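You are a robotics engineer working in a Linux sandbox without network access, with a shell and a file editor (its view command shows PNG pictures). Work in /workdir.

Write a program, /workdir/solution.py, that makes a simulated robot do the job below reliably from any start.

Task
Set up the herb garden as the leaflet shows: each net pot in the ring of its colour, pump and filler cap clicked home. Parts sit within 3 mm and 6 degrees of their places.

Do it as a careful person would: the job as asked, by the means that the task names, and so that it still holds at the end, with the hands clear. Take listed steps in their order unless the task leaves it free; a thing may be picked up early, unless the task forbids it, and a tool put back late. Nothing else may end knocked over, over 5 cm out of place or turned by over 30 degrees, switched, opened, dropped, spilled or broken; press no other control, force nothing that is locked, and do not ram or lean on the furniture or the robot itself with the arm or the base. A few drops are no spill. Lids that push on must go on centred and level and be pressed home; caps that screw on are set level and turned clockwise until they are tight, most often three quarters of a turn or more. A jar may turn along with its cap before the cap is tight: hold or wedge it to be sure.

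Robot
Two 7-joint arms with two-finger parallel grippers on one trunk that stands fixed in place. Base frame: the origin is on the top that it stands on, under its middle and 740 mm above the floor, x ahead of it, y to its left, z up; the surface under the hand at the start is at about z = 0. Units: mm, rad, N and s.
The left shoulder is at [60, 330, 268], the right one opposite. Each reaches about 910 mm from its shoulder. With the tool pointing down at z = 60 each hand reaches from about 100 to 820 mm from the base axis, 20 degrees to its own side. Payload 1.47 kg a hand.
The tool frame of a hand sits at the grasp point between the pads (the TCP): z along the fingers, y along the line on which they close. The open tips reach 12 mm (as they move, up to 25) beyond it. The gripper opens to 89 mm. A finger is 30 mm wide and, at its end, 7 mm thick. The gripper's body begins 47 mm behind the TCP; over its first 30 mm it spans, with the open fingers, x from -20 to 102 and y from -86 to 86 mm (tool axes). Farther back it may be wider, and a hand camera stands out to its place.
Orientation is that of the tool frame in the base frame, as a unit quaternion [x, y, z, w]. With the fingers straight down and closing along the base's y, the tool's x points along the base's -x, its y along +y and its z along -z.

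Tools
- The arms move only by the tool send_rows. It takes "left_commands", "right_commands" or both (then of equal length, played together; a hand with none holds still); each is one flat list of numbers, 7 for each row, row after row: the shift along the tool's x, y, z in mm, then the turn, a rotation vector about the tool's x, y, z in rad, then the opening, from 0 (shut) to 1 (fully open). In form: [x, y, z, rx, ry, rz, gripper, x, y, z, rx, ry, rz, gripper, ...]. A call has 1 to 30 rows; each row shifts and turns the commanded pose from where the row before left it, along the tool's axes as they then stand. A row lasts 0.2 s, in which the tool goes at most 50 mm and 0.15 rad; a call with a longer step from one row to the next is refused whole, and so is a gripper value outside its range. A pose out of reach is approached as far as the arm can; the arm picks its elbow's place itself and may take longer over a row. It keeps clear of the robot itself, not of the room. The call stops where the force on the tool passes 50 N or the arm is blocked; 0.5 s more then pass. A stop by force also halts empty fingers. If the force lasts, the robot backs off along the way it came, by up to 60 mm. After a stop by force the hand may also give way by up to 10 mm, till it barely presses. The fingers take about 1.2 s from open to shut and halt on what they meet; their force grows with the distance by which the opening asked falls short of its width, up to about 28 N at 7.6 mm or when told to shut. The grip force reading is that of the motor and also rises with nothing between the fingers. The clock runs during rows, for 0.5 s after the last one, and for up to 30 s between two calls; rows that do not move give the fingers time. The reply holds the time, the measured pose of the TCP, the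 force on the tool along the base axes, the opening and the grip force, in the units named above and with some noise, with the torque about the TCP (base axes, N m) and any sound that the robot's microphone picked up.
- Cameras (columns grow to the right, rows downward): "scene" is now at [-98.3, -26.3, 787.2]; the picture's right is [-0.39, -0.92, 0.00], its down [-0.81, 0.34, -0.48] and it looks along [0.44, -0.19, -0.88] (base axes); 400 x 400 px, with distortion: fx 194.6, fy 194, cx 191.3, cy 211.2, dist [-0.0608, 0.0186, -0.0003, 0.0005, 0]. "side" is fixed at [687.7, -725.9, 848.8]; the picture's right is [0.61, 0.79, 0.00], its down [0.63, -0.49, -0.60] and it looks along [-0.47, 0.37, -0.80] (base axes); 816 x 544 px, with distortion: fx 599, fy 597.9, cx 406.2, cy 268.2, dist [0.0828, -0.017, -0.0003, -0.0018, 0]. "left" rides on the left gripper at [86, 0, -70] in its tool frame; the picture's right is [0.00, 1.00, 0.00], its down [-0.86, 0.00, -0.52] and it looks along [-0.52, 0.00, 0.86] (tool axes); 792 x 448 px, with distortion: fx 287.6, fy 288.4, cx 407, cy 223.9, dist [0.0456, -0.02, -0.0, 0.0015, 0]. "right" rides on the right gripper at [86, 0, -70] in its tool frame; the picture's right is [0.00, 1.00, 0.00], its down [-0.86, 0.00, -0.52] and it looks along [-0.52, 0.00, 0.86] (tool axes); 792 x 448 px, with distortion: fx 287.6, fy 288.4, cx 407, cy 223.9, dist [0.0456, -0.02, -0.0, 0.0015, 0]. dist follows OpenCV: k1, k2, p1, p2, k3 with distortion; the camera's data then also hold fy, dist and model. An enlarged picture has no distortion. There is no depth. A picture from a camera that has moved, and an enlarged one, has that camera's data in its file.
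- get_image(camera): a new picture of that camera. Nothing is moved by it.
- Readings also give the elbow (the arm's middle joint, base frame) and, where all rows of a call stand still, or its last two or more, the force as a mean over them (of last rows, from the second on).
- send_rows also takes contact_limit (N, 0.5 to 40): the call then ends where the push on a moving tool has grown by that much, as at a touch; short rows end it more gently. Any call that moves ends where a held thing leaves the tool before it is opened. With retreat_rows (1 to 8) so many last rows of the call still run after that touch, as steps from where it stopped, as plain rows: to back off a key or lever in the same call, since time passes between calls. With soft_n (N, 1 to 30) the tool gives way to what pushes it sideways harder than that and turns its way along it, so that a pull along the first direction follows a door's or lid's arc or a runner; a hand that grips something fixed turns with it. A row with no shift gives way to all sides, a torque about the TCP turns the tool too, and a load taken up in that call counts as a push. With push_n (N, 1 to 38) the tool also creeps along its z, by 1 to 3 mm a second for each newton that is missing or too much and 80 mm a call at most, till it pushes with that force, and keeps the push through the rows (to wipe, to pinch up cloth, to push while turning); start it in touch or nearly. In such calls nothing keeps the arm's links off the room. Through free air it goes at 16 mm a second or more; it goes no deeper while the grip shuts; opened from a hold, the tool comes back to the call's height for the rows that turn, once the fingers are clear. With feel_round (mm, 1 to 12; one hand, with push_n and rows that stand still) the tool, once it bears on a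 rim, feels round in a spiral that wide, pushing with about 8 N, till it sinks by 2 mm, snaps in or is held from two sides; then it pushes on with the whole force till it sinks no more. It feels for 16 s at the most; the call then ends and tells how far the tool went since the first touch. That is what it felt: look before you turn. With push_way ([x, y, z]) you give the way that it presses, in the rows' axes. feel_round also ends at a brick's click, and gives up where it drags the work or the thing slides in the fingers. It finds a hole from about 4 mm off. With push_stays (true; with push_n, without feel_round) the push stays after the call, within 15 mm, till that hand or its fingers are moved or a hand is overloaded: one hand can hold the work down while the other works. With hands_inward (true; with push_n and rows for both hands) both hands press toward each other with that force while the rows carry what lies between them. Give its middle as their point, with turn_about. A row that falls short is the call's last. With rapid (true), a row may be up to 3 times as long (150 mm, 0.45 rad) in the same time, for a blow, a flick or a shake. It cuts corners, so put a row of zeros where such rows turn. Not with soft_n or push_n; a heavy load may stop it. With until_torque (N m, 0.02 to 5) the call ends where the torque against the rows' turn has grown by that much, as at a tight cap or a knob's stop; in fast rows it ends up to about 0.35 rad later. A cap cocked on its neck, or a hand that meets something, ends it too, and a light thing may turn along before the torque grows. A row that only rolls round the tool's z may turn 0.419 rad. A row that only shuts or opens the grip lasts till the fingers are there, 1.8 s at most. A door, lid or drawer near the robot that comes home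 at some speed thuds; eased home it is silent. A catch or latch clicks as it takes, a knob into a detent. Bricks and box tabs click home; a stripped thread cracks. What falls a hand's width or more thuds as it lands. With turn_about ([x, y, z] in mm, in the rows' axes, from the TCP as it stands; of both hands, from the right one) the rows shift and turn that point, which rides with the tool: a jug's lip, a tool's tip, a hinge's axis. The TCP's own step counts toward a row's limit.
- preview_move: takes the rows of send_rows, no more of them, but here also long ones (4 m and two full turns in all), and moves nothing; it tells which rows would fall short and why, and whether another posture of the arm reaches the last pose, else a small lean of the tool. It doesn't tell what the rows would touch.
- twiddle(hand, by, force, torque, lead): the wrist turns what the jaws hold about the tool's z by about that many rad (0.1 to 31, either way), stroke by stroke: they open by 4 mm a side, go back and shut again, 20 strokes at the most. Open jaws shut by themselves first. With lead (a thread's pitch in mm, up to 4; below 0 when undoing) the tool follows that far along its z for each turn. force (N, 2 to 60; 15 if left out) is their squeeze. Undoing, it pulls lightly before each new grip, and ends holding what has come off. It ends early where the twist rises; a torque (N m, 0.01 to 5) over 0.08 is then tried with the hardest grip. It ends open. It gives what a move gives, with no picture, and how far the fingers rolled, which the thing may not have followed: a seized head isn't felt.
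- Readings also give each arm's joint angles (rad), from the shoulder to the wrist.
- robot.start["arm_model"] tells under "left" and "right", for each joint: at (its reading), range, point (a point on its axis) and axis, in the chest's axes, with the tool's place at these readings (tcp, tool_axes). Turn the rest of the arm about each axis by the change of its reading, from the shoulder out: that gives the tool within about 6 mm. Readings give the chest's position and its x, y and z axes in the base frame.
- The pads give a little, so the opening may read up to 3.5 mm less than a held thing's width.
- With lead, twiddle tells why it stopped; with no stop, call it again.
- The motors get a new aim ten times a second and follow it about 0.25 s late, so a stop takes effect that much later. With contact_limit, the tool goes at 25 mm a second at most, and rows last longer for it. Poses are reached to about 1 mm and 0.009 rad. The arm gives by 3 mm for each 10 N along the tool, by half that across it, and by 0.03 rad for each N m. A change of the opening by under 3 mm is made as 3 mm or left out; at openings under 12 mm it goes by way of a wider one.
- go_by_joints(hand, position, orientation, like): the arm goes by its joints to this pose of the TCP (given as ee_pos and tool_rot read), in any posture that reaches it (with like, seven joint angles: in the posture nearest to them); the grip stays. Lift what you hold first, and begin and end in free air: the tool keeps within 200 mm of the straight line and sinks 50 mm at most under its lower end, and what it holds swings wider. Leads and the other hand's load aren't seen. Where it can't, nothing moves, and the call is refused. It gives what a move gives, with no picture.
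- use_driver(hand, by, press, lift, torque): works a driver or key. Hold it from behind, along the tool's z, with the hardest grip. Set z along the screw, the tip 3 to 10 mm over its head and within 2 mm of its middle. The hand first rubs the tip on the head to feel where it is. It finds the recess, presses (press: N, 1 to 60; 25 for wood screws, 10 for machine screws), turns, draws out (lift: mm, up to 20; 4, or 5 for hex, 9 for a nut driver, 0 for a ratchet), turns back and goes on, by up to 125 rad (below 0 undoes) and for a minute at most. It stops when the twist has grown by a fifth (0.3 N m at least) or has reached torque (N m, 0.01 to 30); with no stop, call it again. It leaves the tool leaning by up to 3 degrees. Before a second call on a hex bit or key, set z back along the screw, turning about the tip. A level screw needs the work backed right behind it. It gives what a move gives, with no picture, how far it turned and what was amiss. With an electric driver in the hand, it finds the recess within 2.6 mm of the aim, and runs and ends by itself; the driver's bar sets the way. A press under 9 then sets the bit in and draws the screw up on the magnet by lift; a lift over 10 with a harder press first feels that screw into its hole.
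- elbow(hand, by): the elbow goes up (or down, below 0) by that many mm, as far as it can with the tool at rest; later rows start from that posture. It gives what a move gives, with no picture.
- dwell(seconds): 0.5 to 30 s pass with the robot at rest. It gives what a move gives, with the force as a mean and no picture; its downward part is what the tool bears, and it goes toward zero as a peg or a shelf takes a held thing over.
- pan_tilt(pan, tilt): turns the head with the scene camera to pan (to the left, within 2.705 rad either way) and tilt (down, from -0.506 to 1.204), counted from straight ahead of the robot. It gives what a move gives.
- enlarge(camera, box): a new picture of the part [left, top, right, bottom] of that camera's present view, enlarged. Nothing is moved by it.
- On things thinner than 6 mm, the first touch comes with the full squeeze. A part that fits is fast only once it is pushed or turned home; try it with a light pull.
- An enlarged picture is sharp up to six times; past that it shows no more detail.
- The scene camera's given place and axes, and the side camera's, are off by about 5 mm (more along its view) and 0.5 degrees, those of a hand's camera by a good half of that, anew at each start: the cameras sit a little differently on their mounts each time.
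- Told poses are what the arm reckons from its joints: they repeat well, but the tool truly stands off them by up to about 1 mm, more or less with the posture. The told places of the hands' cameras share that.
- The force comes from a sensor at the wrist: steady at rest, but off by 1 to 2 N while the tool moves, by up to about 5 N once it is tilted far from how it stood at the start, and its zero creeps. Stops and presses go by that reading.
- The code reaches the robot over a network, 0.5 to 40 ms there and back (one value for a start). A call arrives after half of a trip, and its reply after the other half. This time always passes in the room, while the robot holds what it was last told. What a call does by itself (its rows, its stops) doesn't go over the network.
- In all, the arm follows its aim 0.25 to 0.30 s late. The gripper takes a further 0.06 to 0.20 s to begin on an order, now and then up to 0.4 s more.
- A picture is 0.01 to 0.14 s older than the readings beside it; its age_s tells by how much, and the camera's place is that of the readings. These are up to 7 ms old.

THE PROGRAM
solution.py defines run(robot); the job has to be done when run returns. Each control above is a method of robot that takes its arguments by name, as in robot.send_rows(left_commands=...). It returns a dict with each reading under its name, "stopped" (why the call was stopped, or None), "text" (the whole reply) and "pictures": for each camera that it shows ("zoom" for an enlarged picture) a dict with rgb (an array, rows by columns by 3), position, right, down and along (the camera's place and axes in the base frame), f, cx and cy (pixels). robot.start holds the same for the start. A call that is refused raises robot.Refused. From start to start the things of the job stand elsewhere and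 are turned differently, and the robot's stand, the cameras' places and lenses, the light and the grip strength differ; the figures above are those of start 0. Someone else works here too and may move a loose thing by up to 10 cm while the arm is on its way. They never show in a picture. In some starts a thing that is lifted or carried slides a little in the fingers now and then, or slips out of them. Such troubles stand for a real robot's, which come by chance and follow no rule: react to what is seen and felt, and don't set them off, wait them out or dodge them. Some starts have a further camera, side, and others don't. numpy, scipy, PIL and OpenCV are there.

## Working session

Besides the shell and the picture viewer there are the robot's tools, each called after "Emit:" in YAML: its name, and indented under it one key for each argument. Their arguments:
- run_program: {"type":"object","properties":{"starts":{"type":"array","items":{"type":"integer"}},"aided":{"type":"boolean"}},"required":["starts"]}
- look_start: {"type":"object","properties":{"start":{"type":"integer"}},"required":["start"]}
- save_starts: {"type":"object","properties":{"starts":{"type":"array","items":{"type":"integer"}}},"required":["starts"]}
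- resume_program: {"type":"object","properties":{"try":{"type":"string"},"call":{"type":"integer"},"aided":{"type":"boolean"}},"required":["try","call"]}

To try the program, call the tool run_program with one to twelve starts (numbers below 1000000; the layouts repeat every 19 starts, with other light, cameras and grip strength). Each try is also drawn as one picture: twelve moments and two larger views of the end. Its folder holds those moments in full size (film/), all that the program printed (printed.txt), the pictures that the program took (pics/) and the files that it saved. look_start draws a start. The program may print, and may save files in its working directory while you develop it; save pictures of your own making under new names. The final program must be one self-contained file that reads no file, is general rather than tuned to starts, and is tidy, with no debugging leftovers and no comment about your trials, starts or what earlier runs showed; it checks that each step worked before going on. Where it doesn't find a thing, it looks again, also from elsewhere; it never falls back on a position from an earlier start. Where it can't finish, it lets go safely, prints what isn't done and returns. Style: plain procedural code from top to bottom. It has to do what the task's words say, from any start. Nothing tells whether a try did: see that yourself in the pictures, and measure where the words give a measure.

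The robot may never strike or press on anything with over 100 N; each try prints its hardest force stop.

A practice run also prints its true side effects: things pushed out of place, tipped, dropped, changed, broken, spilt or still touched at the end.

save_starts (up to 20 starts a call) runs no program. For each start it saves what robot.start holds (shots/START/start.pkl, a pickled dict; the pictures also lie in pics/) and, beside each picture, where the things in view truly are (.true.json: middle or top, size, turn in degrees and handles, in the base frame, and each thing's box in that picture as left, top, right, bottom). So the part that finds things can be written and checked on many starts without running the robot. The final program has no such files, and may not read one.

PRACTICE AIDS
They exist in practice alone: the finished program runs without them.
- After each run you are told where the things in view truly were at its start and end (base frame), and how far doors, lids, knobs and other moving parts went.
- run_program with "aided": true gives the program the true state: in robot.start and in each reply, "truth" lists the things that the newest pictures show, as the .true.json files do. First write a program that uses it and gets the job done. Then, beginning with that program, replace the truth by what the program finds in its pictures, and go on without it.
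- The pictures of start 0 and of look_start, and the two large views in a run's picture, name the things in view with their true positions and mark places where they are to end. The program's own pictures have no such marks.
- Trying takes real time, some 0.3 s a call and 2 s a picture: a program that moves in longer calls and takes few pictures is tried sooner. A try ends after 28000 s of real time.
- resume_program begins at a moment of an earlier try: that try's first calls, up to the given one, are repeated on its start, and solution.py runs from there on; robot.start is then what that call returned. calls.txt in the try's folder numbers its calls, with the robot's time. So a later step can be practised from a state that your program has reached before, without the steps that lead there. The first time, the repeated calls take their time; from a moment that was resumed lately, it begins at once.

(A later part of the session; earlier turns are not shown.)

```bash
cd /workdir && cat src/e_world.py src/f_plan.py
```

```text
# ---------------------------------------------------------------- what stands where

ROUND = ("float", "pump", "pot", "plug", "dome", "cap")


def scenery(*apart_from):
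    """Kind and pose of all that is known to stand on the table."""
    return state.fixtures + [(part.kind, part.pose) for part in state.parts.values()
                             if part.pose is not None and part.name not in [each.name for each in apart_from]]


def goal_of(part):
    return state.parts[part.base].pose @ part.seat


def lose(part):
    """Notes that a part has to be looked for, round the place where it was."""
    part.pose, part.last_pose = None, part.pose


def move_assembly(pose):
    """Notes a new pose of the tank; all that is fitted to it goes along."""
    change = pose @ inverse(state.parts["tank"].pose)
    for part in state.parts.values():
        if part.done or part.kind == "tank":
            part.pose = change @ part.pose


def take_view(hand, points=None):
    """Enlarges the part of the hand camera's picture that holds the points, or else all that is above the fingers."""
    lens = state.robot.start["pictures"][hand]
    size, centre = np.array(lens["rgb"].shape[1::-1]), np.array([lens["cx"], lens["cy"]])
    if points is None:
        spot, half = centre * [1, 0], 0.31 * size
    else:
        local = apply(inverse(tool_pose(hand) @ state.camera_on_tool[hand] @ state.mount[hand]), points)
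        pixels = np.clip(centre + lens["f"] * local[:, :2] / np.maximum(local[:, 2:], 10), 0, size)
        spot = (pixels.min(0) + pixels.max(0)) / 2
        half = size / 2 * np.clip(1.1 * (np.ptp(pixels, axis=0) / size).max(), 0.3, 1)
    spot = np.clip(spot, half, size - half)
    box = [int(x) for x in (*(spot - half), *(spot + half))]
    return make_view(hand, state.robot.enlarge(camera=hand, box=box)["pictures"]["zoom"], jaw_width(hand))


def showing(views, kind, pose):
    least = 0.3 if len(views) > 1 else 0.12
    return [view for view in views if in_sight(view, apply(pose, SHAPES[kind]["points"][::3])).mean() > least]


def merit(part, pose, views, blockers):
    """How well the views bear out a pose: 0 if they do not."""
    support = edge_support(part.kind, pose, views, blockers)
    share = colour_share(part.kind, part.colour, pose, views, blockers) if part.colour else 1
    return support + share if support > 0.42 and share > 0.6 or support > 0.65 and share > 0.25 else 0


def measure(part, guess, views, shift, turn, rough=1):
    """Fits a part near a guess; gives the merit and the pose."""
    views = showing(views, part.kind, guess)
    if not views:
        return 0, guess
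    blockers = in_the_way(part.kind, guess, views, scenery(part))
    turn = np.multiply(turn, (1, 1, part.kind not in ROUND))
    pose = fit(part.kind, guess, views, doubt(shift, turn, turn_axes=guess), blockers, rough)
    return merit(part, pose, views, blockers), pose


def ground_levels(spot):
    """The heights of the level surfaces on which a thing may rest at a spot."""
    for name, floor in (("deck", 5), ("tank", FLOOR_Z)):
        pose = state.parts[name].pose
        if pose is not None and (np.abs(apply(inverse(pose), spot)[:2]) < (56, 126)).all():
            return [pose[2, 3] + floor]
    return [0, 8]


def settled(part, pose):
    """The pose made exactly upright and set down on the ground, where it nearly is so."""
    if lean(pose) < 0.06:
        pose = nudged(part.kind, pose, np.r_[0, 0, 0, turn_between(pose[:3, 2], UP)])
    foot = apply(pose, SHAPES[part.kind]["corners"])[:, 2].min()
    gap = min((level - foot for level in ground_levels(pose[:3, 3])), key=abs)
    return shifted(pose, gap * UP) if part.kind in ROUND and abs(gap) < 5 else pose


def guesses_for(part, views, area, ground):
    """Rough poses of a part, with how far they may be off."""
    others = scenery(part)
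    if part.kind in RESTS:
        known = [(kind, pose) for kind, pose in others if kind not in ("tank", "deck", "dome") or part.kind == "lamp"]
        guesses = colour_guesses(part.kind, part.colour, views, ground, area, known, 5)[:8]
        return guesses, *((6, (0.1, 0.1, 0.06)) if part.kind == "lamp" else (3, (0.12, 0.05, 0)))
    free = area.copy()
    for kind, pose in others:
        if kind not in ("tank", "deck", "rack"):
            paint(free, [plan_cells(apply(pose, solid)) for solid in SHAPES[kind]["solids"]], 0)
    foot, top, turns, most, turn = {"deck": (ground + 16, 5, range(-180, 180, 4), 2, (0.005, 0.005, 0.03)),
                                    "post": (8, 170, range(-45, 45, 10), 8, (0.005, 0.005, 0.1)),
                                    "dome": (ground + 2, 34, [0], 6, 0.1)}[part.kind]
    return outline_guesses(part.kind, views, frame(foot * UP), foot + top, np.radians(turns), free, most), 3, turn


def search(part, views, area, ground=4):
    """Looks for a part in the views, within an area of the plan, and notes where it is."""
    guesses, shift, turn = guesses_for(part, views, area, ground)
    guesses += [goal_of(each) for each in state.parts.values() if each.kind == part.kind and each.base
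                and (each.base == "tank" or state.parts[each.base].done) and not each.done]
    found = [measure(part, guess, views, shift, turn, rough=2) for guess in guesses]
    taken = [middle(kind, pose) for kind, pose in scenery(part) if kind == part.kind]
    found = [(score, pose) for score, pose in found
             if score and all(np.linalg.norm(middle(part.kind, pose) - spot) > 22 for spot in taken)]
    part.pose = settled(part, max(found, key=lambda each: each[0])[1]) if found else None
    return bool(found)


def find_tank(views):
    """The tank's pose, or None. Each view is judged by itself, as the cameras may not yet be calibrated."""
    found = [(0.55, None)]
    for guess in outline_guesses("tank", views, frame(), RIM_Z, np.radians(range(-180, 180, 4)), state.table, 2):
        for pose in (guess, guess @ frame(axes=about_z(np.pi))):
            seeing = showing(views, "tank", pose)
            pose = fit("tank", pose, seeing, doubt((3, 3, 0), (0, 0, 0.03)), rough=2)
            supports = [edge_support("tank", fit("tank", pose, [view], doubt((3, 3, 4), (0, 0, 0.01))), [view])
                        for view in seeing]
            found.append((sum(supports) / (len(supports) + 0.2), pose))
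    return max(found, key=lambda each: each[0])[1]


def ring_colours(views):
    """The colour of each of the deck's rings."""
    shares = np.zeros((4, 4))
    for view in views:
        for row, y in enumerate(RING_Y):
            points = apply(state.parts["deck"].pose, circle(23, 5, RING_X, y))
            columns, rows = project(view, points[in_sight(view, points)]).astype(int).T
            shares[row] += [colour_mask(view, colour)[rows, columns].sum() if len(rows) else 0
                            for colour in POT_COLOURS]
    return [POT_COLOURS[k] for k in linear_sum_assignment(shares, maximize=True)[1]]


# ---------------------------------------------------------------- keeping clear of things

def obstacles(things):
    """Points on the surfaces of the boards and the things."""
    cells = np.argwhere(state.boards[::3, ::3]) * 3
    boards = np.column_stack([PLAN_X[cells[:, 0]], PLAN_Y[cells[:, 1]], np.full(len(cells), 8.0)])
    return np.vstack([boards] + [apply(pose, SHAPES[kind]["skin"]) for kind, pose in things])


def hand_boxes(width, widest=None):
    return finger_boxes(width, widest) + [np.add(box, (-5, 5) * 3) for box in BODY_BOXES + CAMERA_BOXES]


def clearance(pose, boxes, points):
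    """The least distance, up to 30 mm, from boxes that ride on the tool to the points and to the table."""
    low, high = np.reshape(boxes, (-1, 3, 2)).transpose(2, 0, 1)
    gap = min(30, (apply(pose, (low + high) / 2)[:, 2] - (high - low) / 2 @ np.abs(pose[2, :3])).min())
    local = apply(inverse(pose), points)
    local = local[((local > low.min(0) - 30) & (local < high.max(0) + 30)).all(1)]
    for box_low, box_high in zip(low, high):
        outside = np.maximum(np.maximum(box_low - local, local - box_high), 0)
        gap = np.sqrt((outside * outside).sum(1).min(initial=max(gap, 0) ** 2))
    return gap


def travel(hand, goal):
    """Goes up, across at the lowest height at which the hand and what it holds clear everything, and down."""
    start, held = state.aim[hand], state.held if state.held and state.held.hand == hand else None
    boxes = hand_boxes(*sorted([jaw_width(hand), FULL_WIDTH * state.opening[hand]]))
    points = obstacles([(kind, pose) for kind, pose in (scenery(held.part) if held else scenery())
                        if kind not in ("column", "pole")])
    if held:
        for solid in SHAPES[held.part.kind]["solids"]:
            corners = apply(held.pose, solid)
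            boxes.append(np.column_stack([corners.min(0), corners.max(0)]).ravel())
    for z, by_upright in product(np.arange(min(start[2, 3], goal[2, 3]), 426, 25), (False, True)):
        up, over = (at_height(pose, max(z, pose[2, 3])) for pose in (start, goal))
        stations = [up, upright(hand, up), upright(hand, over), over] if by_upright else [up, over]
        across = [pose for a, b in zip(stations, stations[1:]) for pose in arc(hand, a, b)]
        if all(clearance(pose, boxes, points) >= 20 for pose in [up, *across]) and in_reach(hand, *stations, goal):
            rise, sink = [*line(start, up), up] * int(z > start[2, 3]), [over, *line(over, goal)] * int(z > goal[2, 3])
            return follow(hand, rise + across + sink)
    raise Trouble(f"the {hand} hand has no free way")


def park(hand):
    goal = pointing_down((230, 600 * SIDE[hand], 380), np.pi)
    if np.linalg.norm(state.aim[hand][:3, 3] - goal[:3, 3]) > 10:
        travel(hand, goal)


def make_room(hand):
    """Sends the other hand out of the way."""
    park(HANDS[1 - HANDS.index(hand)])


# ---------------------------------------------------------------- looking round

SURVEY = ((280, 560, 380, 0), (280, 330, 380, 0), (260, 60, 380, 0),
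          (410, 60, 380, 0.3), (410, 330, 380, 0.3), (410, 560, 380, 0.3))
SECOND_SURVEY = ((400, 670, 330, 0.15), (400, 450, 330, 0.15), (400, 190, 330, 0.15),
                 (230, 150, 300, -0.15), (320, 400, 300, -0.15), (200, 620, 300, -0.15))


def survey(stations):
    """Views of the whole table."""
    views = []
    for hand in HANDS:
        make_room(hand)
        for x, y, z, pitch in stations:
            try:
                travel(hand, pointing_down((x, SIDE[hand] * y, z), np.pi, pitch))
                views.append(take_view(hand))
            except Trouble:
                continue
    return views


def viewpoint(hand, spot, roll, distance):
    """The tool pose from which the camera sees a spot just above the fingers."""
    pose = pointing_down((0, 0, 0), np.arctan2(*(spot[:2] - SHOULDER[hand])[::-1]) + np.pi + roll)
    return shifted(pose, spot - apply(pose @ state.camera_on_tool[hand], distance * unit(np.array([0, -0.2, 1]))))


def views_round(hand, spot, stations):
    """Views of a spot from above, each with a roll of the wrist and a distance."""
    views = []
    for roll, distance in stations:
        try:
            travel(hand, viewpoint(hand, spot, roll, distance))
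            views.append(take_view(hand))
        except Trouble:
            continue
    return views


def nearer_hand(spot):
    return "left" if spot[1] > 0 else "right"


def look_at(part):
    """Brings a hand's camera over a part; gives the hand."""
    spot = middle(part.kind, part.pose)
    for hand in sorted(HANDS, key=lambda hand: np.linalg.norm(spot[:2] - SHOULDER[hand])):
        make_room(hand)
        for roll in (0, 1, -1):
            try:
                travel(hand, viewpoint(hand, spot, roll, 230))
                return hand
            except Trouble:
                continue
    raise Trouble(f"no hand can look at the {part.name}")


def find_again(part):
    """Looks for a part round the place where it was, then over the whole table."""
    views, area = [], state.table
    for stations in (None, SURVEY, SECOND_SURVEY):
        if stations:
            views, area = views + survey(stations), state.table
        elif part.last_pose is not None:
            spot = middle(part.kind, part.last_pose) * [1, 1, 0] + 30 * UP
            make_room(nearer_hand(spot))
            views = views_round(nearer_hand(spot), spot, ((-1.0, 400), (0.0, 400), (1.0, 400)))
            area = state.table * (np.hypot(PLAN_X[:, None] - spot[0], PLAN_Y - spot[1]) < 220)
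        if part.kind != "tank":
            grounds = (4, LEDGE_Z + 5) if state.parts["deck"].done else (4,)
            if views and any(search(part, views, area, ground) for ground in grounds):
                return
        elif (pose := find_tank(views)) is not None:
            part.pose = part.last_pose
            return move_assembly(pose)
    raise Hopeless(f"the {part.name} is not to be seen")


def get_bearings():
    """Finds the tank, calibrates the cameras on it and then finds everything else."""
    tank = state.parts["tank"]
    views = survey(SURVEY)
    tank.pose = find_tank(views)
    if tank.pose is None:
        views += survey(SECOND_SURVEY)
        tank.pose = find_tank(views)
    if tank.pose is None:
        raise Hopeless("the tank is not to be seen")
    state.white = {hand: white_point(views, tank.pose) for hand in HANDS}
    search(state.parts["post"], views, state.table)
    leaflet = tank.pose @ frame((208, 0, 0))
    state.fixtures.append(("leaflet", fit("leaflet", leaflet, views, doubt((10, 15, 0), (0, 0, 0.02)), rough=3)))
    for hand in HANDS[::-1]:
        make_room(hand)
        stations = [(roll, distance) for k, roll in enumerate((-2.3, -0.8, 0.8, 2.3))
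                    for distance in (410, 190)[::(-1) ** k]]
        own = views_round(hand, apply(tank.pose, RIM_Z * UP), stations)
        own += showing([view for view in views if view["hand"] == hand], "tank", tank.pose)
        tank.pose = calibrate(hand, tank.pose, own)
        state.white[hand] = white_point(own, tank.pose)
    map_table(views, tank.pose)
    for stations in (None, SECOND_SURVEY):
        missing = [part for part in state.parts.values() if part.pose is None or part.name == "post" and not stations]
        views += survey(stations) if missing and stations else []
        for part in missing:
            search(part, views, state.table)
    if state.parts["post"].pose is not None:
        state.fixtures.append(("rack", state.parts["post"].pose))
    if state.parts["deck"].pose is None:
        raise Hopeless("the deck is not to be seen")
    state.rings = ring_colours(views)


# ---------------------------------------------------------------- choosing how to hold a part

# Where the fingertips lie on each kind of part, and how wide it is there.
HOLDS = {"float": [((0, 0, 50), 6), ((0, 0, 10), 24)], "pump": [((0, 0, 12), 32), ((0, 0, 17), 32)],
         "pot": [((0, 0, 36), 42), ((0, 0, 31), 42)], "plug": [((0, 0, 44.5), 28.4), ((0, 0, 34), 28.4)],
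         "dome": [((0, 0, 14), 50)], "cap": [((0, 0, 7.5), 24.8), ((0, 0, 11), 24.8)], "post": [((0, 0, 142), 16)],
         "deck": [((-44, 0, 11.5), 11.2)], "lamp": [((-17, 0, -13), 24.6)]}
BACK_OFF = 70.0
JAW_GAPS = (8.0, 4.0)


def grips(kind, pitches):
    """Ways to hold a part: the tool's pose on it and its width. With a positive pitch the camera is uppermost."""
    sides = {"deck": (np.pi / 2, -np.pi / 2), "lamp": (np.pi, 0)}.get(kind, (0,))
    rise = 15 * UP * (kind == "deck")
    return [SimpleNamespace(width=width, cost=4 * abs(pitch - pitches[0]) + 2 * rank,
                            pose=backed_off(pointing_down(point + rise * abs(pitch), side, pitch), tip_reach(width)))
            for pitch in pitches for rank, (point, width) in enumerate(HOLDS[kind]) for side in sides]


def spun(kind, pose):
    """All the poses, turned about its axis, in which a part looks the same."""
    count = 24 if kind in ROUND else 4 if kind == "post" else 1
    if kind in ROUND:
        pose = frame(pose[:3, 3], about_z(np.arctan2(pose[1, 2], pose[0, 2])) @ about_y(lean(pose)))
    return [pose @ frame(axes=about_z(2 * np.pi * k / count)) for k in range(count)]


def backed_off(pose, by=BACK_OFF):
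    return pose @ frame(-by * UP)


def strain(hand, pose):
    """How awkward a tool pose is for the arm; infinite if it is not worth asking about."""
    radius, _, _, roll, _, inward = polar(hand, pose)
    wrist = apply(pose, -250 * UP)
    wrist_radius = np.linalg.norm(wrist[:2] - SHOULDER[hand])
    if (abs(roll) > 2.8 or pose[2, 2] > -0.15 or not 162 < wrist_radius < 700 or np.hypot(*wrist[:2]) < 90
            or any(np.allclose(pose, failed, atol=(0.1, 0.1, 0.1, 15)) for failed in state.failed[hand])):
        return np.inf
    cramped = max(0, 230 - min(radius, wrist_radius)) / 50
    return ((0.3 + cramped) * roll ** 2 + max(0, 220 - wrist_radius) / 15 + max(0, wrist_radius - 600) / 15
            + 5 * max(0, -inward - 0.3))


def jaw_gap(pose, width, points):
    """How wide the jaws can stand off a part on the way in or out, and the clearance that this leaves."""
    def room(gap):
        boxes, least = hand_boxes(width - 2, width + 2 * gap), 30
        for by in (0, 12, 35, BACK_OFF):
            least = min(least, clearance(backed_off(pose, by), boxes, points)) if least > 0 else 0
        return least
    narrow = room(JAW_GAPS[1])
    return (JAW_GAPS[0] if narrow and room(JAW_GAPS[0]) >= min(narrow, 4) - 0.1 else JAW_GAPS[1]), narrow


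def rated(hand, poses, width, points):
    """Those of the tool poses that keep clear of the points, each with its cost, the cheapest first."""
    result = []
    for pose in poses:
        cost = strain(hand, pose)
        if cost < np.inf:
            gap, room = jaw_gap(pose, width, points[np.linalg.norm(points - pose[:3, 3], axis=1) < 380])
            if room > 1.2:
                result.append((cost + 12 / room + 2 * (gap < JAW_GAPS[0]), pose))
    return sorted(result, key=lambda each: each[0])


def first_in_reach(hand, choices):
    """The first of a few rated poses to which the hand can come and from which it can lift, or None."""
    for _, pose in choices[:4]:
        make_room(hand)
        if in_reach(hand, backed_off(pose), pose, shifted(pose, BACK_OFF * UP), skip=1):
            return pose
    return None


def best_pose(hand, poses, width, points):
    return first_in_reach(hand, rated(hand, poses, width, points))


def free_spots(hand, part, points):
    """Spots of bare table within easy reach and with room round them, the nearest to the part first."""
    bare = cv2.erode(state.bare * state.table, disc(70))[::15, ::15]
    spots = np.array([plan_point(15 * index, 0) for index in np.argwhere(bare)])
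    radii = np.linalg.norm(spots[:, :2] - SHOULDER[hand], axis=1)
    spots = spots[(radii > 290) & (radii < 620) & (spots[:, 0] > 120)]
    room = cKDTree(points[points[:, 2] > 10, :2]).query(spots[:, :2])[0]
    spots, room = spots[room > 55], room[room > 55]
    return spots[np.argsort(np.linalg.norm(spots - part.pose[:3, 3], axis=1) - 3 * np.minimum(room, 100))]


def stopover(hand, part, grip, leaning, points):
    """A pose on a free spot, upright or lying with its top towards the arm, in which the grip can leave the part."""
    for spot in free_spots(hand, part, points)[:60]:
        towards = np.arctan2(*(SHOULDER[hand] - spot[:2])[::-1])
        for turn in (0,) if leaning == 0 else (0, 0.8, -0.8, 1.6, -1.6):
            rest = resting(part.kind, spot, leaning, towards + turn)
            poses = [each @ grip.pose for each in spun(part.kind, rest)[::1 if leaning else 2]]
            poses = [pose for pose in poses if strain(hand, pose) < 2.5]
            pose = first_in_reach(hand, rated(hand, poses, grip.width, points)[:1])
            if pose is not None:
                return pose @ inverse(grip.pose)
    return None


def plan_move(part, goal):
    """Chooses hand, grip and tool pose for taking a part to its goal or, failing that, to a better spot."""
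    points = obstacles(scenery(part))
    stages = [(None, (0,) if part.kind in ROUND else (0, 0.25, -0.25, 0.45, -0.45))]
    if part.kind in ROUND:
        lying = np.pi / 2 if part.kind == "dome" else RESTS[part.kind][1]
        stages += [(0, (0, -0.3, 0.3, -0.5, -0.65) if lean(part.pose) < 0.6 else (0.8, 0.95, 1.1, 1.25)),
                   (0, (0.5, 0.65, 1.35)), (lying, (1.4, -1.4, 1.7, -1.7, 2, -2, 2.4, -2.4))]
    for leaning, pitches in stages:
        options = []
        for grip, hand in product(grips(part.kind, pitches), HANDS):
            picks, places = (rated(hand, [each @ grip.pose for each in spun(part.kind, pose)], grip.width, points)
                             if wanted else [(0, None)] for pose, wanted in ((part.pose, True), (goal, leaning is None)))
            if picks and places:
                cost = picks[0][0] + places[0][0] + grip.cost + 1.5 * (state.aim[hand][2, 3] > 370)
                options.append((cost, hand, grip, picks, places))
        for _, hand, grip, picks, places in sorted(options, key=lambda option: option[0]):
            pick = first_in_reach(hand, picks)
            if pick is not None and leaning is None and first_in_reach(hand, places) is not None:
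                return hand, grip, pick, None
            if pick is not None and leaning is not None:
                rest = stopover(hand, part, grip, leaning, points)
                if rest is not None:
                    return hand, grip, pick, rest
    raise Hopeless(f"no hand can get at the {part.name}")
```

```bash
cd /workdir && cat src/g_hand.py tail.py build.py sm.py lg.sh
```

```text
# ---------------------------------------------------------------- handling the parts

# For each kind of part: how far above its seat it is free of everything, how far above its seat it can still be
# caught on a rim, and the push (N) that takes it home.
ENTRY = {"float": (14, 14, 5), "pump": (10, 10, 36), "deck": (22, 8.5, 8), "pot": (34, 34, 5), "plug": (42, 42, 5),
         "dome": (22, 10, 5), "cap": (5.3, 5.3, 36), "post": (44.5, 44.5, 15), "lamp": (24, 24, 12)}
CLICKING = ("pump", "cap")
DELICATE = ("pot", "plug", "dome")
# A squeezed plug looks narrower to the hand's camera, and a squeezed dome bulges.
SIZE_IN_GRIP = {"plug": 0.967, "dome": 1.01}


def corners_of(part, pose):
    return apply(pose, SHAPES[part.kind]["corners"])


def round_about(spot, radius):
    return spot + block(-radius, radius, -radius, radius, 0, 0)


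def holding(hand):
    return jaw_width(hand) > FULL_WIDTH * state.opening[hand] + 1.2


def check_closely(hand, part):
    """Measures a part from where the hand is now; tells whether it is about where it was."""
    view = take_view(hand, corners_of(part, part.pose))
    turn = {"deck": (0.005, 0.005, 0.015), "post": (0.005, 0.005, 0.04), "lamp": 0.03}.get(part.kind, (0.07, 0.03, 0))
    score, pose = measure(part, part.pose, [view], (2.5, 2.5, 1), turn, rough=2)
    if score:
        part.pose = pose
    return score > 0


def take(hand, part, grip, pick):
    """Takes a close look at a part, grips it and lifts it."""
    make_room(hand)
    state.failed[hand].append(pick)
    points, on_part = obstacles(scenery(part)), inverse(part.pose) @ pick
    opened = grip.width + 2 * jaw_gap(pick, grip.width, points)[0]
    state.opening[hand] = opened / FULL_WIDTH
    travel(hand, backed_off(pick))
    if not check_closely(hand, part):
        lose(part)
        raise Trouble(f"the {part.name} is not where it was")
    pick = part.pose @ on_part
    if not jaw_gap(pick, grip.width, points)[1]:
        raise Trouble(f"there is no room to grip the {part.name} so")
    follow(hand, line(state.aim[hand], backed_off(pick, 40)))
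    play(hand, line(state.aim[hand], pick), contact_limit=5)
    if np.linalg.norm(tool_pose(hand)[:3, 3] - pick[:3, 3]) > 3.5:
        follow(hand, line(state.aim[hand], backed_off(pick)))
        raise Trouble(f"the fingers met something on the way to the {part.name}")
    set_jaws(hand, grip.width - (4 if part.kind in DELICATE else 10))
    if not holding(hand) or not grip.width - 4.5 < jaw_width(hand) < grip.width + 2:
        set_jaws(hand, max(opened, jaw_width(hand) + 6))
        follow(hand, line(state.aim[hand], backed_off(pick)))
        raise Trouble(f"the fingers did not close on the {part.name}")
    state.failed[hand].pop()
    in_hand = inverse(tool_pose(hand)) @ part.pose
    state.held = SimpleNamespace(hand=hand, part=part, pose=in_hand, width=grip.width, origin=part.pose)
    follow(hand, line(state.aim[hand], shifted(state.aim[hand], 50 * UP), 15))


def measure_held(view):
    """Measures how the held part sits between the fingers, in which it may have slid."""
    held, tool, kind, eye = state.held, view["tool"], state.held.part.kind, camera(view)[:3, 3]

    def nearer(pose, ratio):
        return shifted(pose, (middle(kind, pose) - eye) * (ratio - 1))

    ratio, found = SIZE_IN_GRIP.get(kind, 1), []
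    for scale in (0.5, 1, 3, 6):
        spread = doubt((2 * scale, 0.7, 2 * scale), (0.02, 0.03 * scale, 0.01), tool, tool)
        pose = fit(kind, nearer(tool @ held.pose, 1 / ratio), [view], spread, rough=2)
        found.append((edge_support(kind, pose, [view]) - 0.01 * scale, nearer(pose, ratio)))
    support, pose = max(found, key=lambda each: each[0])
    if support < 0.42 or not holding(held.hand):
        raise Trouble(f"the {held.part.name} is not to be seen between the fingers")
    held.part.pose, held.pose = pose, inverse(tool) @ pose


def lower(hand, pose):
    """Lowers the tool until it bears on something; gives how far above the pose that is."""
    play(hand, line(state.aim[hand], shifted(pose, -4 * UP)), contact_limit=4)
    return tool_pose(hand)[2, 3] - pose[2, 3]


def push_down(hand, pose, force, rows, **options):
    """Pushes straight down with a force; gives how far above the pose that leaves the tool."""
    play(hand, [state.aim[hand]] * rows, push_n=force, push_way=list(-state.aim[hand][2, :3]), **options)
    state.aim[hand] = tool_pose(hand)
    return tool_pose(hand)[2, 3] - pose[2, 3]


def work_in(hand, part, pose):
    """Lowers the held part, feels for its seat if it bears on the rim, and pushes it home; tells whether it is in."""
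    _, rim, force = ENTRY[part.kind]
    state.snapped = False
    short = lower(hand, pose)
    if short > 0.7 * rim and not state.snapped:
        short = push_down(hand, pose, 5, 5)
    if short > 0.7 * rim and not state.snapped:
        short = push_down(hand, pose, force, 3, feel_round=4)
    if short > 0.7 * rim and not state.snapped:
        return False
    if part.kind in CLICKING or short > 2:
        push_down(hand, pose, 12 if state.snapped else force, 10)
    part.clicked = state.snapped
    return True


def let_go(hand):
    """Opens the jaws and backs off along the fingers."""
    held, pose = state.held, tool_pose(hand)
    held.part.pose, state.held = pose @ held.pose, None
    set_jaws(hand, held.width + 2 * jaw_gap(pose, held.width, obstacles(scenery(held.part)))[0])
    follow(hand, line(state.aim[hand], backed_off(state.aim[hand]), 20))


def set_down(hand, part, rest):
    """Puts the held part down on the table."""
    state.failed[hand].append(rest @ inverse(state.held.pose))
    travel(hand, shifted(state.failed[hand][-1], 30 * UP))
    state.failed[hand].pop()
    measure_held(take_view(hand, corners_of(part, tool_pose(hand) @ state.held.pose)))
    pose = rest @ inverse(state.held.pose)
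    follow(hand, line(state.aim[hand], shifted(pose, 8 * UP)))
    lower(hand, pose)
    let_go(hand)
    part.pose = settled(part, part.pose)


def measure_base(part, view):
    """Measures afresh the tank and, where this part is fitted to another one, that too."""
    tank, base = state.parts["tank"], state.parts[part.base]
    level = frame(tank.pose[:3, 3], about_z(heading(tank.pose)))
    for scale in (1, 4):
        score, pose = measure(tank, level, [view], (1.5 * scale, 1.5 * scale, 1), (0.001, 0.001, 0.008 * scale), 2)
        if score:
            move_assembly(pose)
            break
    if score and base is not tank:
        turn = (0.01, 0.01, 0.02) if base.kind == "post" else (0.0005, 0.0005, 0.004)
        score, pose = measure(base, goal_of(base), [view], (0.8, 0.8, 0.2), turn, rough=2)
        base.pose = pose if score else base.pose
    if not score:
        lose(tank)
        raise Trouble(f"the {base.name} is not where it was")


def insert(hand, part):
    """Carries the held part over its seat, measures both, and puts it in."""
    held, free = state.held, ENTRY[part.kind][0]
    pose = best_pose(hand, [each @ inverse(held.pose) for each in spun(part.kind, goal_of(part))], held.width,
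                     obstacles(scenery(part)))
    if pose is None:
        raise Trouble(f"the {part.name} cannot be put in from this grip")
    seat = inverse(goal_of(part)) @ pose @ held.pose
    aside = {"deck": 70 * goal_of(part)[:3, 0] + 25 * UP, "lamp": -75 * pose[:3, 0]}.get(part.kind, 0)
    travel(hand, shifted(pose, (free + 22) * UP + aside))
    for _ in range(3):
        view = take_view(hand, np.vstack([corners_of(part, tool_pose(hand) @ held.pose),
                                          round_about(goal_of(part)[:3, 3] + free * UP, 60)]))
        measure_held(view)
        measure_base(part, view)
        pose = goal_of(part) @ seat @ inverse(held.pose)
        follow(hand, line(state.aim[hand], shifted(pose, (free + 22) * UP)))
        follow(hand, line(state.aim[hand], shifted(pose, (free + 5) * UP)))
        if work_in(hand, part, pose):
            return let_go(hand)
        follow(hand, line(state.aim[hand], shifted(pose, (free + 22) * UP), 10))
        follow(hand, line(state.aim[hand], shifted(pose, (free + 22) * UP + aside)))
    raise Trouble(f"the {part.name} does not go in")


def press_home(hand, part):
    """Presses on the top of a part with the shut fingers."""
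    top = SHAPES[part.kind]["corners"][:, 2].max() + tip_reach(0)
    poses = [each @ pointing_down(top * UP, 0) for each in spun(part.kind, part.pose)]
    pose = best_pose(hand, poses, 0, obstacles(scenery(part)))
    if pose is None:
        raise Trouble(f"the {hand} hand cannot press on the {part.name}")
    travel(hand, backed_off(pose, 50))
    set_jaws(hand, 0)
    follow(hand, line(state.aim[hand], backed_off(pose, 8)))
    lower(hand, pose)
    push_down(hand, pose, 38, 12)
    follow(hand, line(state.aim[hand], backed_off(pose)))


def in_its_seat(part, slack=0):
    goal = goal_of(part)
    off = middle(part.kind, part.pose) - middle(part.kind, goal)
    turn = min(np.linalg.norm(rotvec(part.pose @ inverse(each))) for each in spun(part.kind, goal))
    askew = lean(inverse(goal) @ part.pose) if part.kind in ROUND else turn
    return np.linalg.norm(off[:2]) < (2 if part.kind == "dome" else 3) and abs(off[2]) < 3 + slack and askew < 0.1


def seated(hand, part):
    """Looks whether a part is in its seat; one that clicks and has not yet done so is pressed home."""
    view = take_view(hand, np.vstack([corners_of(part, part.pose), round_about(goal_of(part)[:3, 3], 80)]))
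    measure_base(part, view)
    home = measure(part, goal_of(part), [view], (1.5, 1.5, 0.4), 0.02, rough=2)
    astray = measure(part, part.pose, [view], 3, 0.06, rough=2)
    score, part.pose = astray if astray[0] > home[0] + 0.06 else home
    if not score:
        lose(part)
        raise Trouble(f"the {part.name} is not in its seat")
    if part.kind in CLICKING and not part.clicked and in_its_seat(part, slack=2):
        press_home(hand, part)
        part.clicked = True
        return seated(hand, part)
    return in_its_seat(part)


def free_the_hand():
    """After a trouble: notes where a part has slipped out, or else puts it back where it came from."""
    hand, part = state.held.hand, state.held.part
    if holding(hand):
        try:
            return set_down(hand, part, state.held.origin)
        except Trouble as trouble:
            print(trouble)
    if state.held and holding(hand):
        lower(hand, shifted(state.aim[hand], -300 * UP))
    if state.held:
        let_go(hand)
    lose(part)


def install(part):
    """Brings a part to its seat, by way of stopovers if it cannot be gripped as it lies."""
    for _ in range(8):
        try:
            if state.held:
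                free_the_hand()
            for each in (state.parts["tank"], part):
                if each.pose is None:
                    find_again(each)
            if in_its_seat(part, slack=2 * (part.kind in CLICKING)):
                hand = look_at(part)
            else:
                hand, grip, pick, rest = plan_move(part, goal_of(part))
                take(hand, part, grip, pick)
                if rest is not None:
                    set_down(hand, part, rest)
                    continue
                insert(hand, part)
            if seated(hand, part):
                part.done = True
                return
        except Trouble as trouble:
            print(trouble)
    raise Hopeless(f"the {part.name} could not be fitted")


# ---------------------------------------------------------------- the job

def list_parts():
    """The parts, in the order in which they are looked for."""
    names = [("tank", "tank", None), ("deck", "deck", None), ("post", "post", None)]
    names += [(f"{colour} pot", "pot", colour) for colour in POT_COLOURS] + [("float", "float", "red")]
    names += [(f"plug {k}", "plug", "brown") for k in range(1, 5)]
    names += [("cap", "cap", "blue"), ("pump", "pump", "black and blue"), ("lamp", "lamp", "white and green")]
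    names += [(f"dome {k}", "dome", None) for k in range(1, 5)]
    return {name: SimpleNamespace(name=name, kind=kind, colour=colour, pose=None, last_pose=None, base=None,
                                  done=False, clicked=False) for name, kind, colour in names}


def list_steps():
    """The parts in the order of the leaflet, each with its seat on the part that takes it."""
    steps = [("float", "tank", CUP_AT), ("pump", "tank", PEG_AT), ("deck", "tank", (0, 0, LEDGE_Z))]
    steps += [(f"{colour} pot", "deck", (RING_X, y, -29)) for colour, y in zip(state.rings, RING_Y)]
    steps += [(f"plug {k}", "deck", (RING_X, y, -27)) for k, y in enumerate(RING_Y, 1)]
    steps += [(f"dome {k}", "deck", (RING_X, y, 5)) for k, y in enumerate(RING_Y, 1)]
    steps += [("cap", "deck", np.subtract(FILLER_AT, 5.3 * UP)), ("post", "tank", (SOCKET_X, 0, SOCKET_Z)),
              ("lamp", "post", (0, 0, 184))]
    for name, base, position in steps:
        state.parts[name].base, state.parts[name].seat = base, frame(position)
    return [state.parts[name] for name, _, _ in steps]


def begin(robot):
    state.robot, state.reading, state.held, state.snapped = robot, robot.start, None, False
    state.aim = {hand: tool_pose(hand) for hand in HANDS}
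    state.opening = {hand: 1.0 for hand in HANDS}
    state.failed = {hand: [] for hand in HANDS}
    state.mount = {hand: np.eye(4) for hand in HANDS}
    state.camera_on_tool = {hand: inverse(tool_pose(hand)) @ camera_pose(robot.start["pictures"][hand])
                            for hand in HANDS}
    state.parts = list_parts()
    state.fixtures = [("pole", frame())] + [("column", frame((*SHOULDER[hand], 0))) for hand in HANDS]
    state.table = np.ones((len(PLAN_X), len(PLAN_Y)), np.uint8)
    state.boards = 0 * state.table
    for hand in HANDS:
        unwind = about_z(-0.3 * SIDE[hand] * state.reading[hand + "_joint angles"][-1])
        x, y, _ = state.aim[hand][:3, 3]
        follow(hand, line(state.aim[hand], frame((x, y, 380), unwind @ state.aim[hand][:3, :3])))


def run(robot):
    begin(robot)
    try:
        get_bearings()
        for part in list_steps():
            install(part)
    except (Trouble, Hopeless) as trouble:
        print(trouble)
    for hand in HANDS:
        try:
            if state.held:
                free_the_hand()
            park(hand)
        except Trouble as trouble:
            print(trouble)
    undone = [part.name for part in state.parts.values() if not part.done and part.kind != "tank"]
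    print("Not done: " + ", ".join(undone) if undone else "The herb garden is set up.")


# ---------------------------------------------------------------- development tail
import pickle as _pk, time as _tm, os as _os, traceback as _tb, builtins as _b
_LOG=open('log.txt','w'); _D=SimpleNamespace(calls=0,n=0,depth=0)
def _P(p): return 'None' if p is None else f"{p[:3,3].round(1).tolist()} yaw {np.degrees(heading(p)):.1f} lean {np.degrees(lean(p)):.1f}"
def _log(*a): _b.print(f"[{_D.calls} {state.reading['time_s']:.0f}s]",*a,file=_LOG,flush=True)
def print(*a): _log('PRINT',*a); _b.print(*a)
class _Proxy:
    def __init__(s,r): s._r=r; s.start=r.start; s.Refused=r.Refused
    def __getattr__(s,n):
        f=getattr(s._r,n)
        def g(**k):
            _D.calls+=1; r=f(**k)
            if n=='enlarge': _D.truth=r.get('truth')
            if n=='send_rows':
                h='left' if 'left_commands' in k else 'right'; o={a:b for a,b in k.items() if 'commands' not in a and a!='push_way'}
                t=r['text']; extra=[l for l in t.split('\n') if not re.match(r'(time_s|left_|right_|chest|head)',l)]
                if 'push_n' in o or r['stopped'] and 'as was asked' not in t or 'heard' in t:
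                    _log('   rows',o,'pos',r[h+'_ee_pos'],'F',r[h+'_force'],'w',r[h+'_gripper_width'],'|',' '.join(extra)[:330])
            if n=='preview_move' and 'fall short' in r['text']: _log('   preview',r['text'][r['text'].find('fall short'):][:130])
            return r
        return g
def _wrap(name,after=None,before=None):
    f=globals()[name]
    def g(*a,**k):
        t=_tm.process_time()
        if before: before(*a,**k)
        try: r=f(*a,**k)
        except Trouble as e: _log('  !!',name,e); raise
        if after: after(r,_tm.process_time()-t,*a,**k)
        return r
    globals()[name]=g
def _saveview(v,t,hand,points=None):
    _D.n+=1; v['id']=_D.n; _D.view=v; _D.over=v['rgb'].copy()
    _pk.dump(dict(view={k:x for k,x in v.items() if k not in('smooth','hsv')},mount=state.mount,white=getattr(state,'white',None),truth=getattr(_D,'truth',None),scenery=scenery(),width=jaw_width(hand),held=state.held and (state.held.part.kind,state.held.pose)),open(f'v{_D.n:03d}.pkl','wb'))
_wrap('take_view',_saveview)
def _T(kind,pose):
    T=getattr(_D,'truth',None)
    if isinstance(T,dict): T=T.get('things')
    T=[t for t in T or [] if t['name'].endswith(kind)]
    if not T: return ''
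    m=middle(kind,pose); t=min(T,key=lambda t:np.linalg.norm(m-t['centre']))
    return f"| err {(m-t['centre']).round(1).tolist()} true z {t['foot_top_z']} tilt {t['tilt']}"
def _over(kind,pose,v,blockers):
    e=edges_in_view(kind,pose,v,blockers)
    for u in (e['pixels'] if e else []): cv2.circle(_D.over,(int(u[0]*8),int(u[1]*8)),6,(255,0,255),-1,cv2.LINE_AA,3)
    cv2.imwrite(f"o{v['id']:03d}.jpg",_D.over[...,::-1])
    _pk.dump((kind,pose),open(f"f{v['id']:03d}_{kind}.pkl",'wb'))
def _merit(r,t,part,pose,views,blockers):
    if len(views)==1 and views[0] is _D.view:
        v=views[0]; _over(part.kind,pose,v,blockers)
        _log(f"   v{v['id']} {part.name} e{edge_support(part.kind,pose,views,blockers):.2f} m{r:.2f}",_P(pose),_T(part.kind,pose) if v is _D.view else '')
_wrap('merit',_merit)
_wrap('search',lambda r,t,part,*a,**k:_log(' search',part.name,_P(part.pose),f'{t:.1f}s'))
_wrap('calibrate',lambda r,t,h,tank,views:_log(' calibrate',h,len(views),state.mount[h][:3,3].round(1),(rotvec(state.mount[h])*1000).round(1),_P(r)))
_wrap('plan_move',lambda r,t,part,goal:_log(' plan',part.name,_P(part.pose),'->',r[0],'w',r[1].width,'pitch %.2f'%np.arcsin(np.clip(r[1].pose[2,0],-1,1)),'polar',polar(r[0],r[2]).round(2).tolist(),'rest',_P(r[3]),f'{t:.1f}s'))
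_wrap('set_jaws',lambda r,t,h,w:state.reading[h+'_grip_force']>3 and _log(f'   jaws {w:.1f} ->',jaw_width(h),state.reading[h+'_grip_force']))
def _mh0(view): _D.h0=state.held.pose
def _mh(r,t,view):
    k=state.held.part.kind; p=state.held.part.pose; _over(k,p,view,()); _log(f"   v{view['id']} in hand e{edge_support(k,p,[view]):.2f} d",(middle(k,state.held.pose)-middle(k,_D.h0)).round(1),(rotvec(state.held.pose@inverse(_D.h0))*1000).round(),_T(k,p))
_wrap('measure_held',_mh,_mh0)
_wrap('lower',lambda r,t,h,p:_log('   lower off',(tool_pose(h)[:3,3]-p[:3,3]).round(2)))
_wrap('seated',lambda r,t,v,part:_log('  seated',part.name,r,(middle(part.kind,inverse(goal_of(part))@part.pose)-SHAPES[part.kind]['middle']).round(1),'lean %.1f'%np.degrees(lean(part.pose))))
_wrap('travel')
_wrap('find_tank',lambda r,t,v:_log(' search tank',_P(r),f'{t:.1f}s'))
def _snap(part):
    _log('== install',part.name)
    _pk.dump({k:v for k,v in vars(state).items() if k not in('robot','reading')}|{'_name':part.name,'_n':_D.n,'_calls':_D.calls,'_lens':{h:{k:(v if k!='rgb' else v.shape) for k,v in state.robot.start['pictures'][h].items()} for h in HANDS}},open(f"s{_D.calls:04d}.pkl",'wb'))
_wrap('install',None,_snap)
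_run=run
def run(robot):
    robot=_Proxy(robot)
    try:
        if not _RESUME: return _run(robot)
        import base64,zlib
        S=_pk.loads(zlib.decompress(base64.b64decode(_RESUME))); name=S.pop('_name'); _D.n=S.pop('_n'); _D.calls=S.pop('_calls'); lens=S.pop('_lens')
        rd=dict(robot.start); robot.start=dict(rd,pictures={h:dict(l,rgb=np.zeros(l['rgb'],np.uint8)) for h,l in lens.items()})
        state.snapped=False; vars(state).update(S); state.robot,state.reading=robot,rd
        for p in state.parts.values(): vars(p).update({**dict(last_pose=None,base=None,done=False,clicked=False),**vars(p)})
        steps=list_steps(); k=[p.name for p in steps].index(name)
        for part in steps[k:k+_COUNT]:
            install(part)
    except Exception:
        _log(_tb.format_exc()); _b.print(_tb.format_exc()[-200:])
import glob,sys,base64,zlib
src=''.join(open(f).read() for f in sorted(glob.glob('/workdir/src/*.py')))
a=sys.argv[1:]
if a[:1]!=['final']:
    src+=open('/workdir/tail.py').read()
    src+='_RESUME=%r\n_COUNT=%d\n'%(base64.b64encode(zlib.compress(open(a[0],'rb').read())) if a else None,int(a[1]) if len(a)>1 else 99)
open('/workdir/solution.py','w').write(src)
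compile(src,'solution.py','exec'); print(len(src.splitlines()),'lines')
import sys,glob,re
for run in sorted(sum((glob.glob('/workdir/runs/'+a+'*') for a in sys.argv[1:]),[])):
    L=open(run+'/log.txt').read().split('\n'); out=[]; cur=None
    for l in L:
        m=re.match(r'\[(\d+) (\d+)s\] +(.*)',l)
        if not m:
            if l.strip(): out.append('\n   '+l[:150])
            continue
        n,t,x=m.groups()
        if x.startswith('== install'): out.append(' '+x[11:].replace(' pot','').replace(' ',''))
        elif x.startswith('plan') and 'rest None' not in x: out.append('+s')
        elif 'feel_round' in x: out.append('+f')
        elif x.startswith('PRINT'): out.append(f'<{n}:{x[6:90]}>')
        elif x.startswith('seated'):
            v=[float(z) for z in re.search(r'\[(.*?)\]',x).group(1).split()]
            if 'False' in x or max(map(abs,v))>1.6: out.append(('!' if 'False' in x else '~')+str(v).replace(' ',''))
        if 'heard' in x and 'snap' not in x: out.append('('+re.search(r'heard: (\w+)',x).group(1)+')')
        elif 'heard' in x: out.append('*')
    print(run.split('/')[-1],f'{t}s:',''.join(out))
#!/bin/bash
# lg.sh run [from-pattern] [width]
f=$(ls -d runs/$1* | head -1)/log.txt
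sed -n "/${2:-== install}/,\$p" $f | sed -E 's/(left|right) joints allow[^]]*\]//; s/stopped in row ([0-9]+) \((left|right) hand\): the force on the tool changed by as much as was asked.*/TOUCH r\1/; s/ true z / z/; s/^\[([0-9]+) [0-9]+s\] +/\1 /; s/the (left|right) tool went since the first touch/went/; s/; the commanded pose is now the measured one//' | cut -c1-${3:-200}
```

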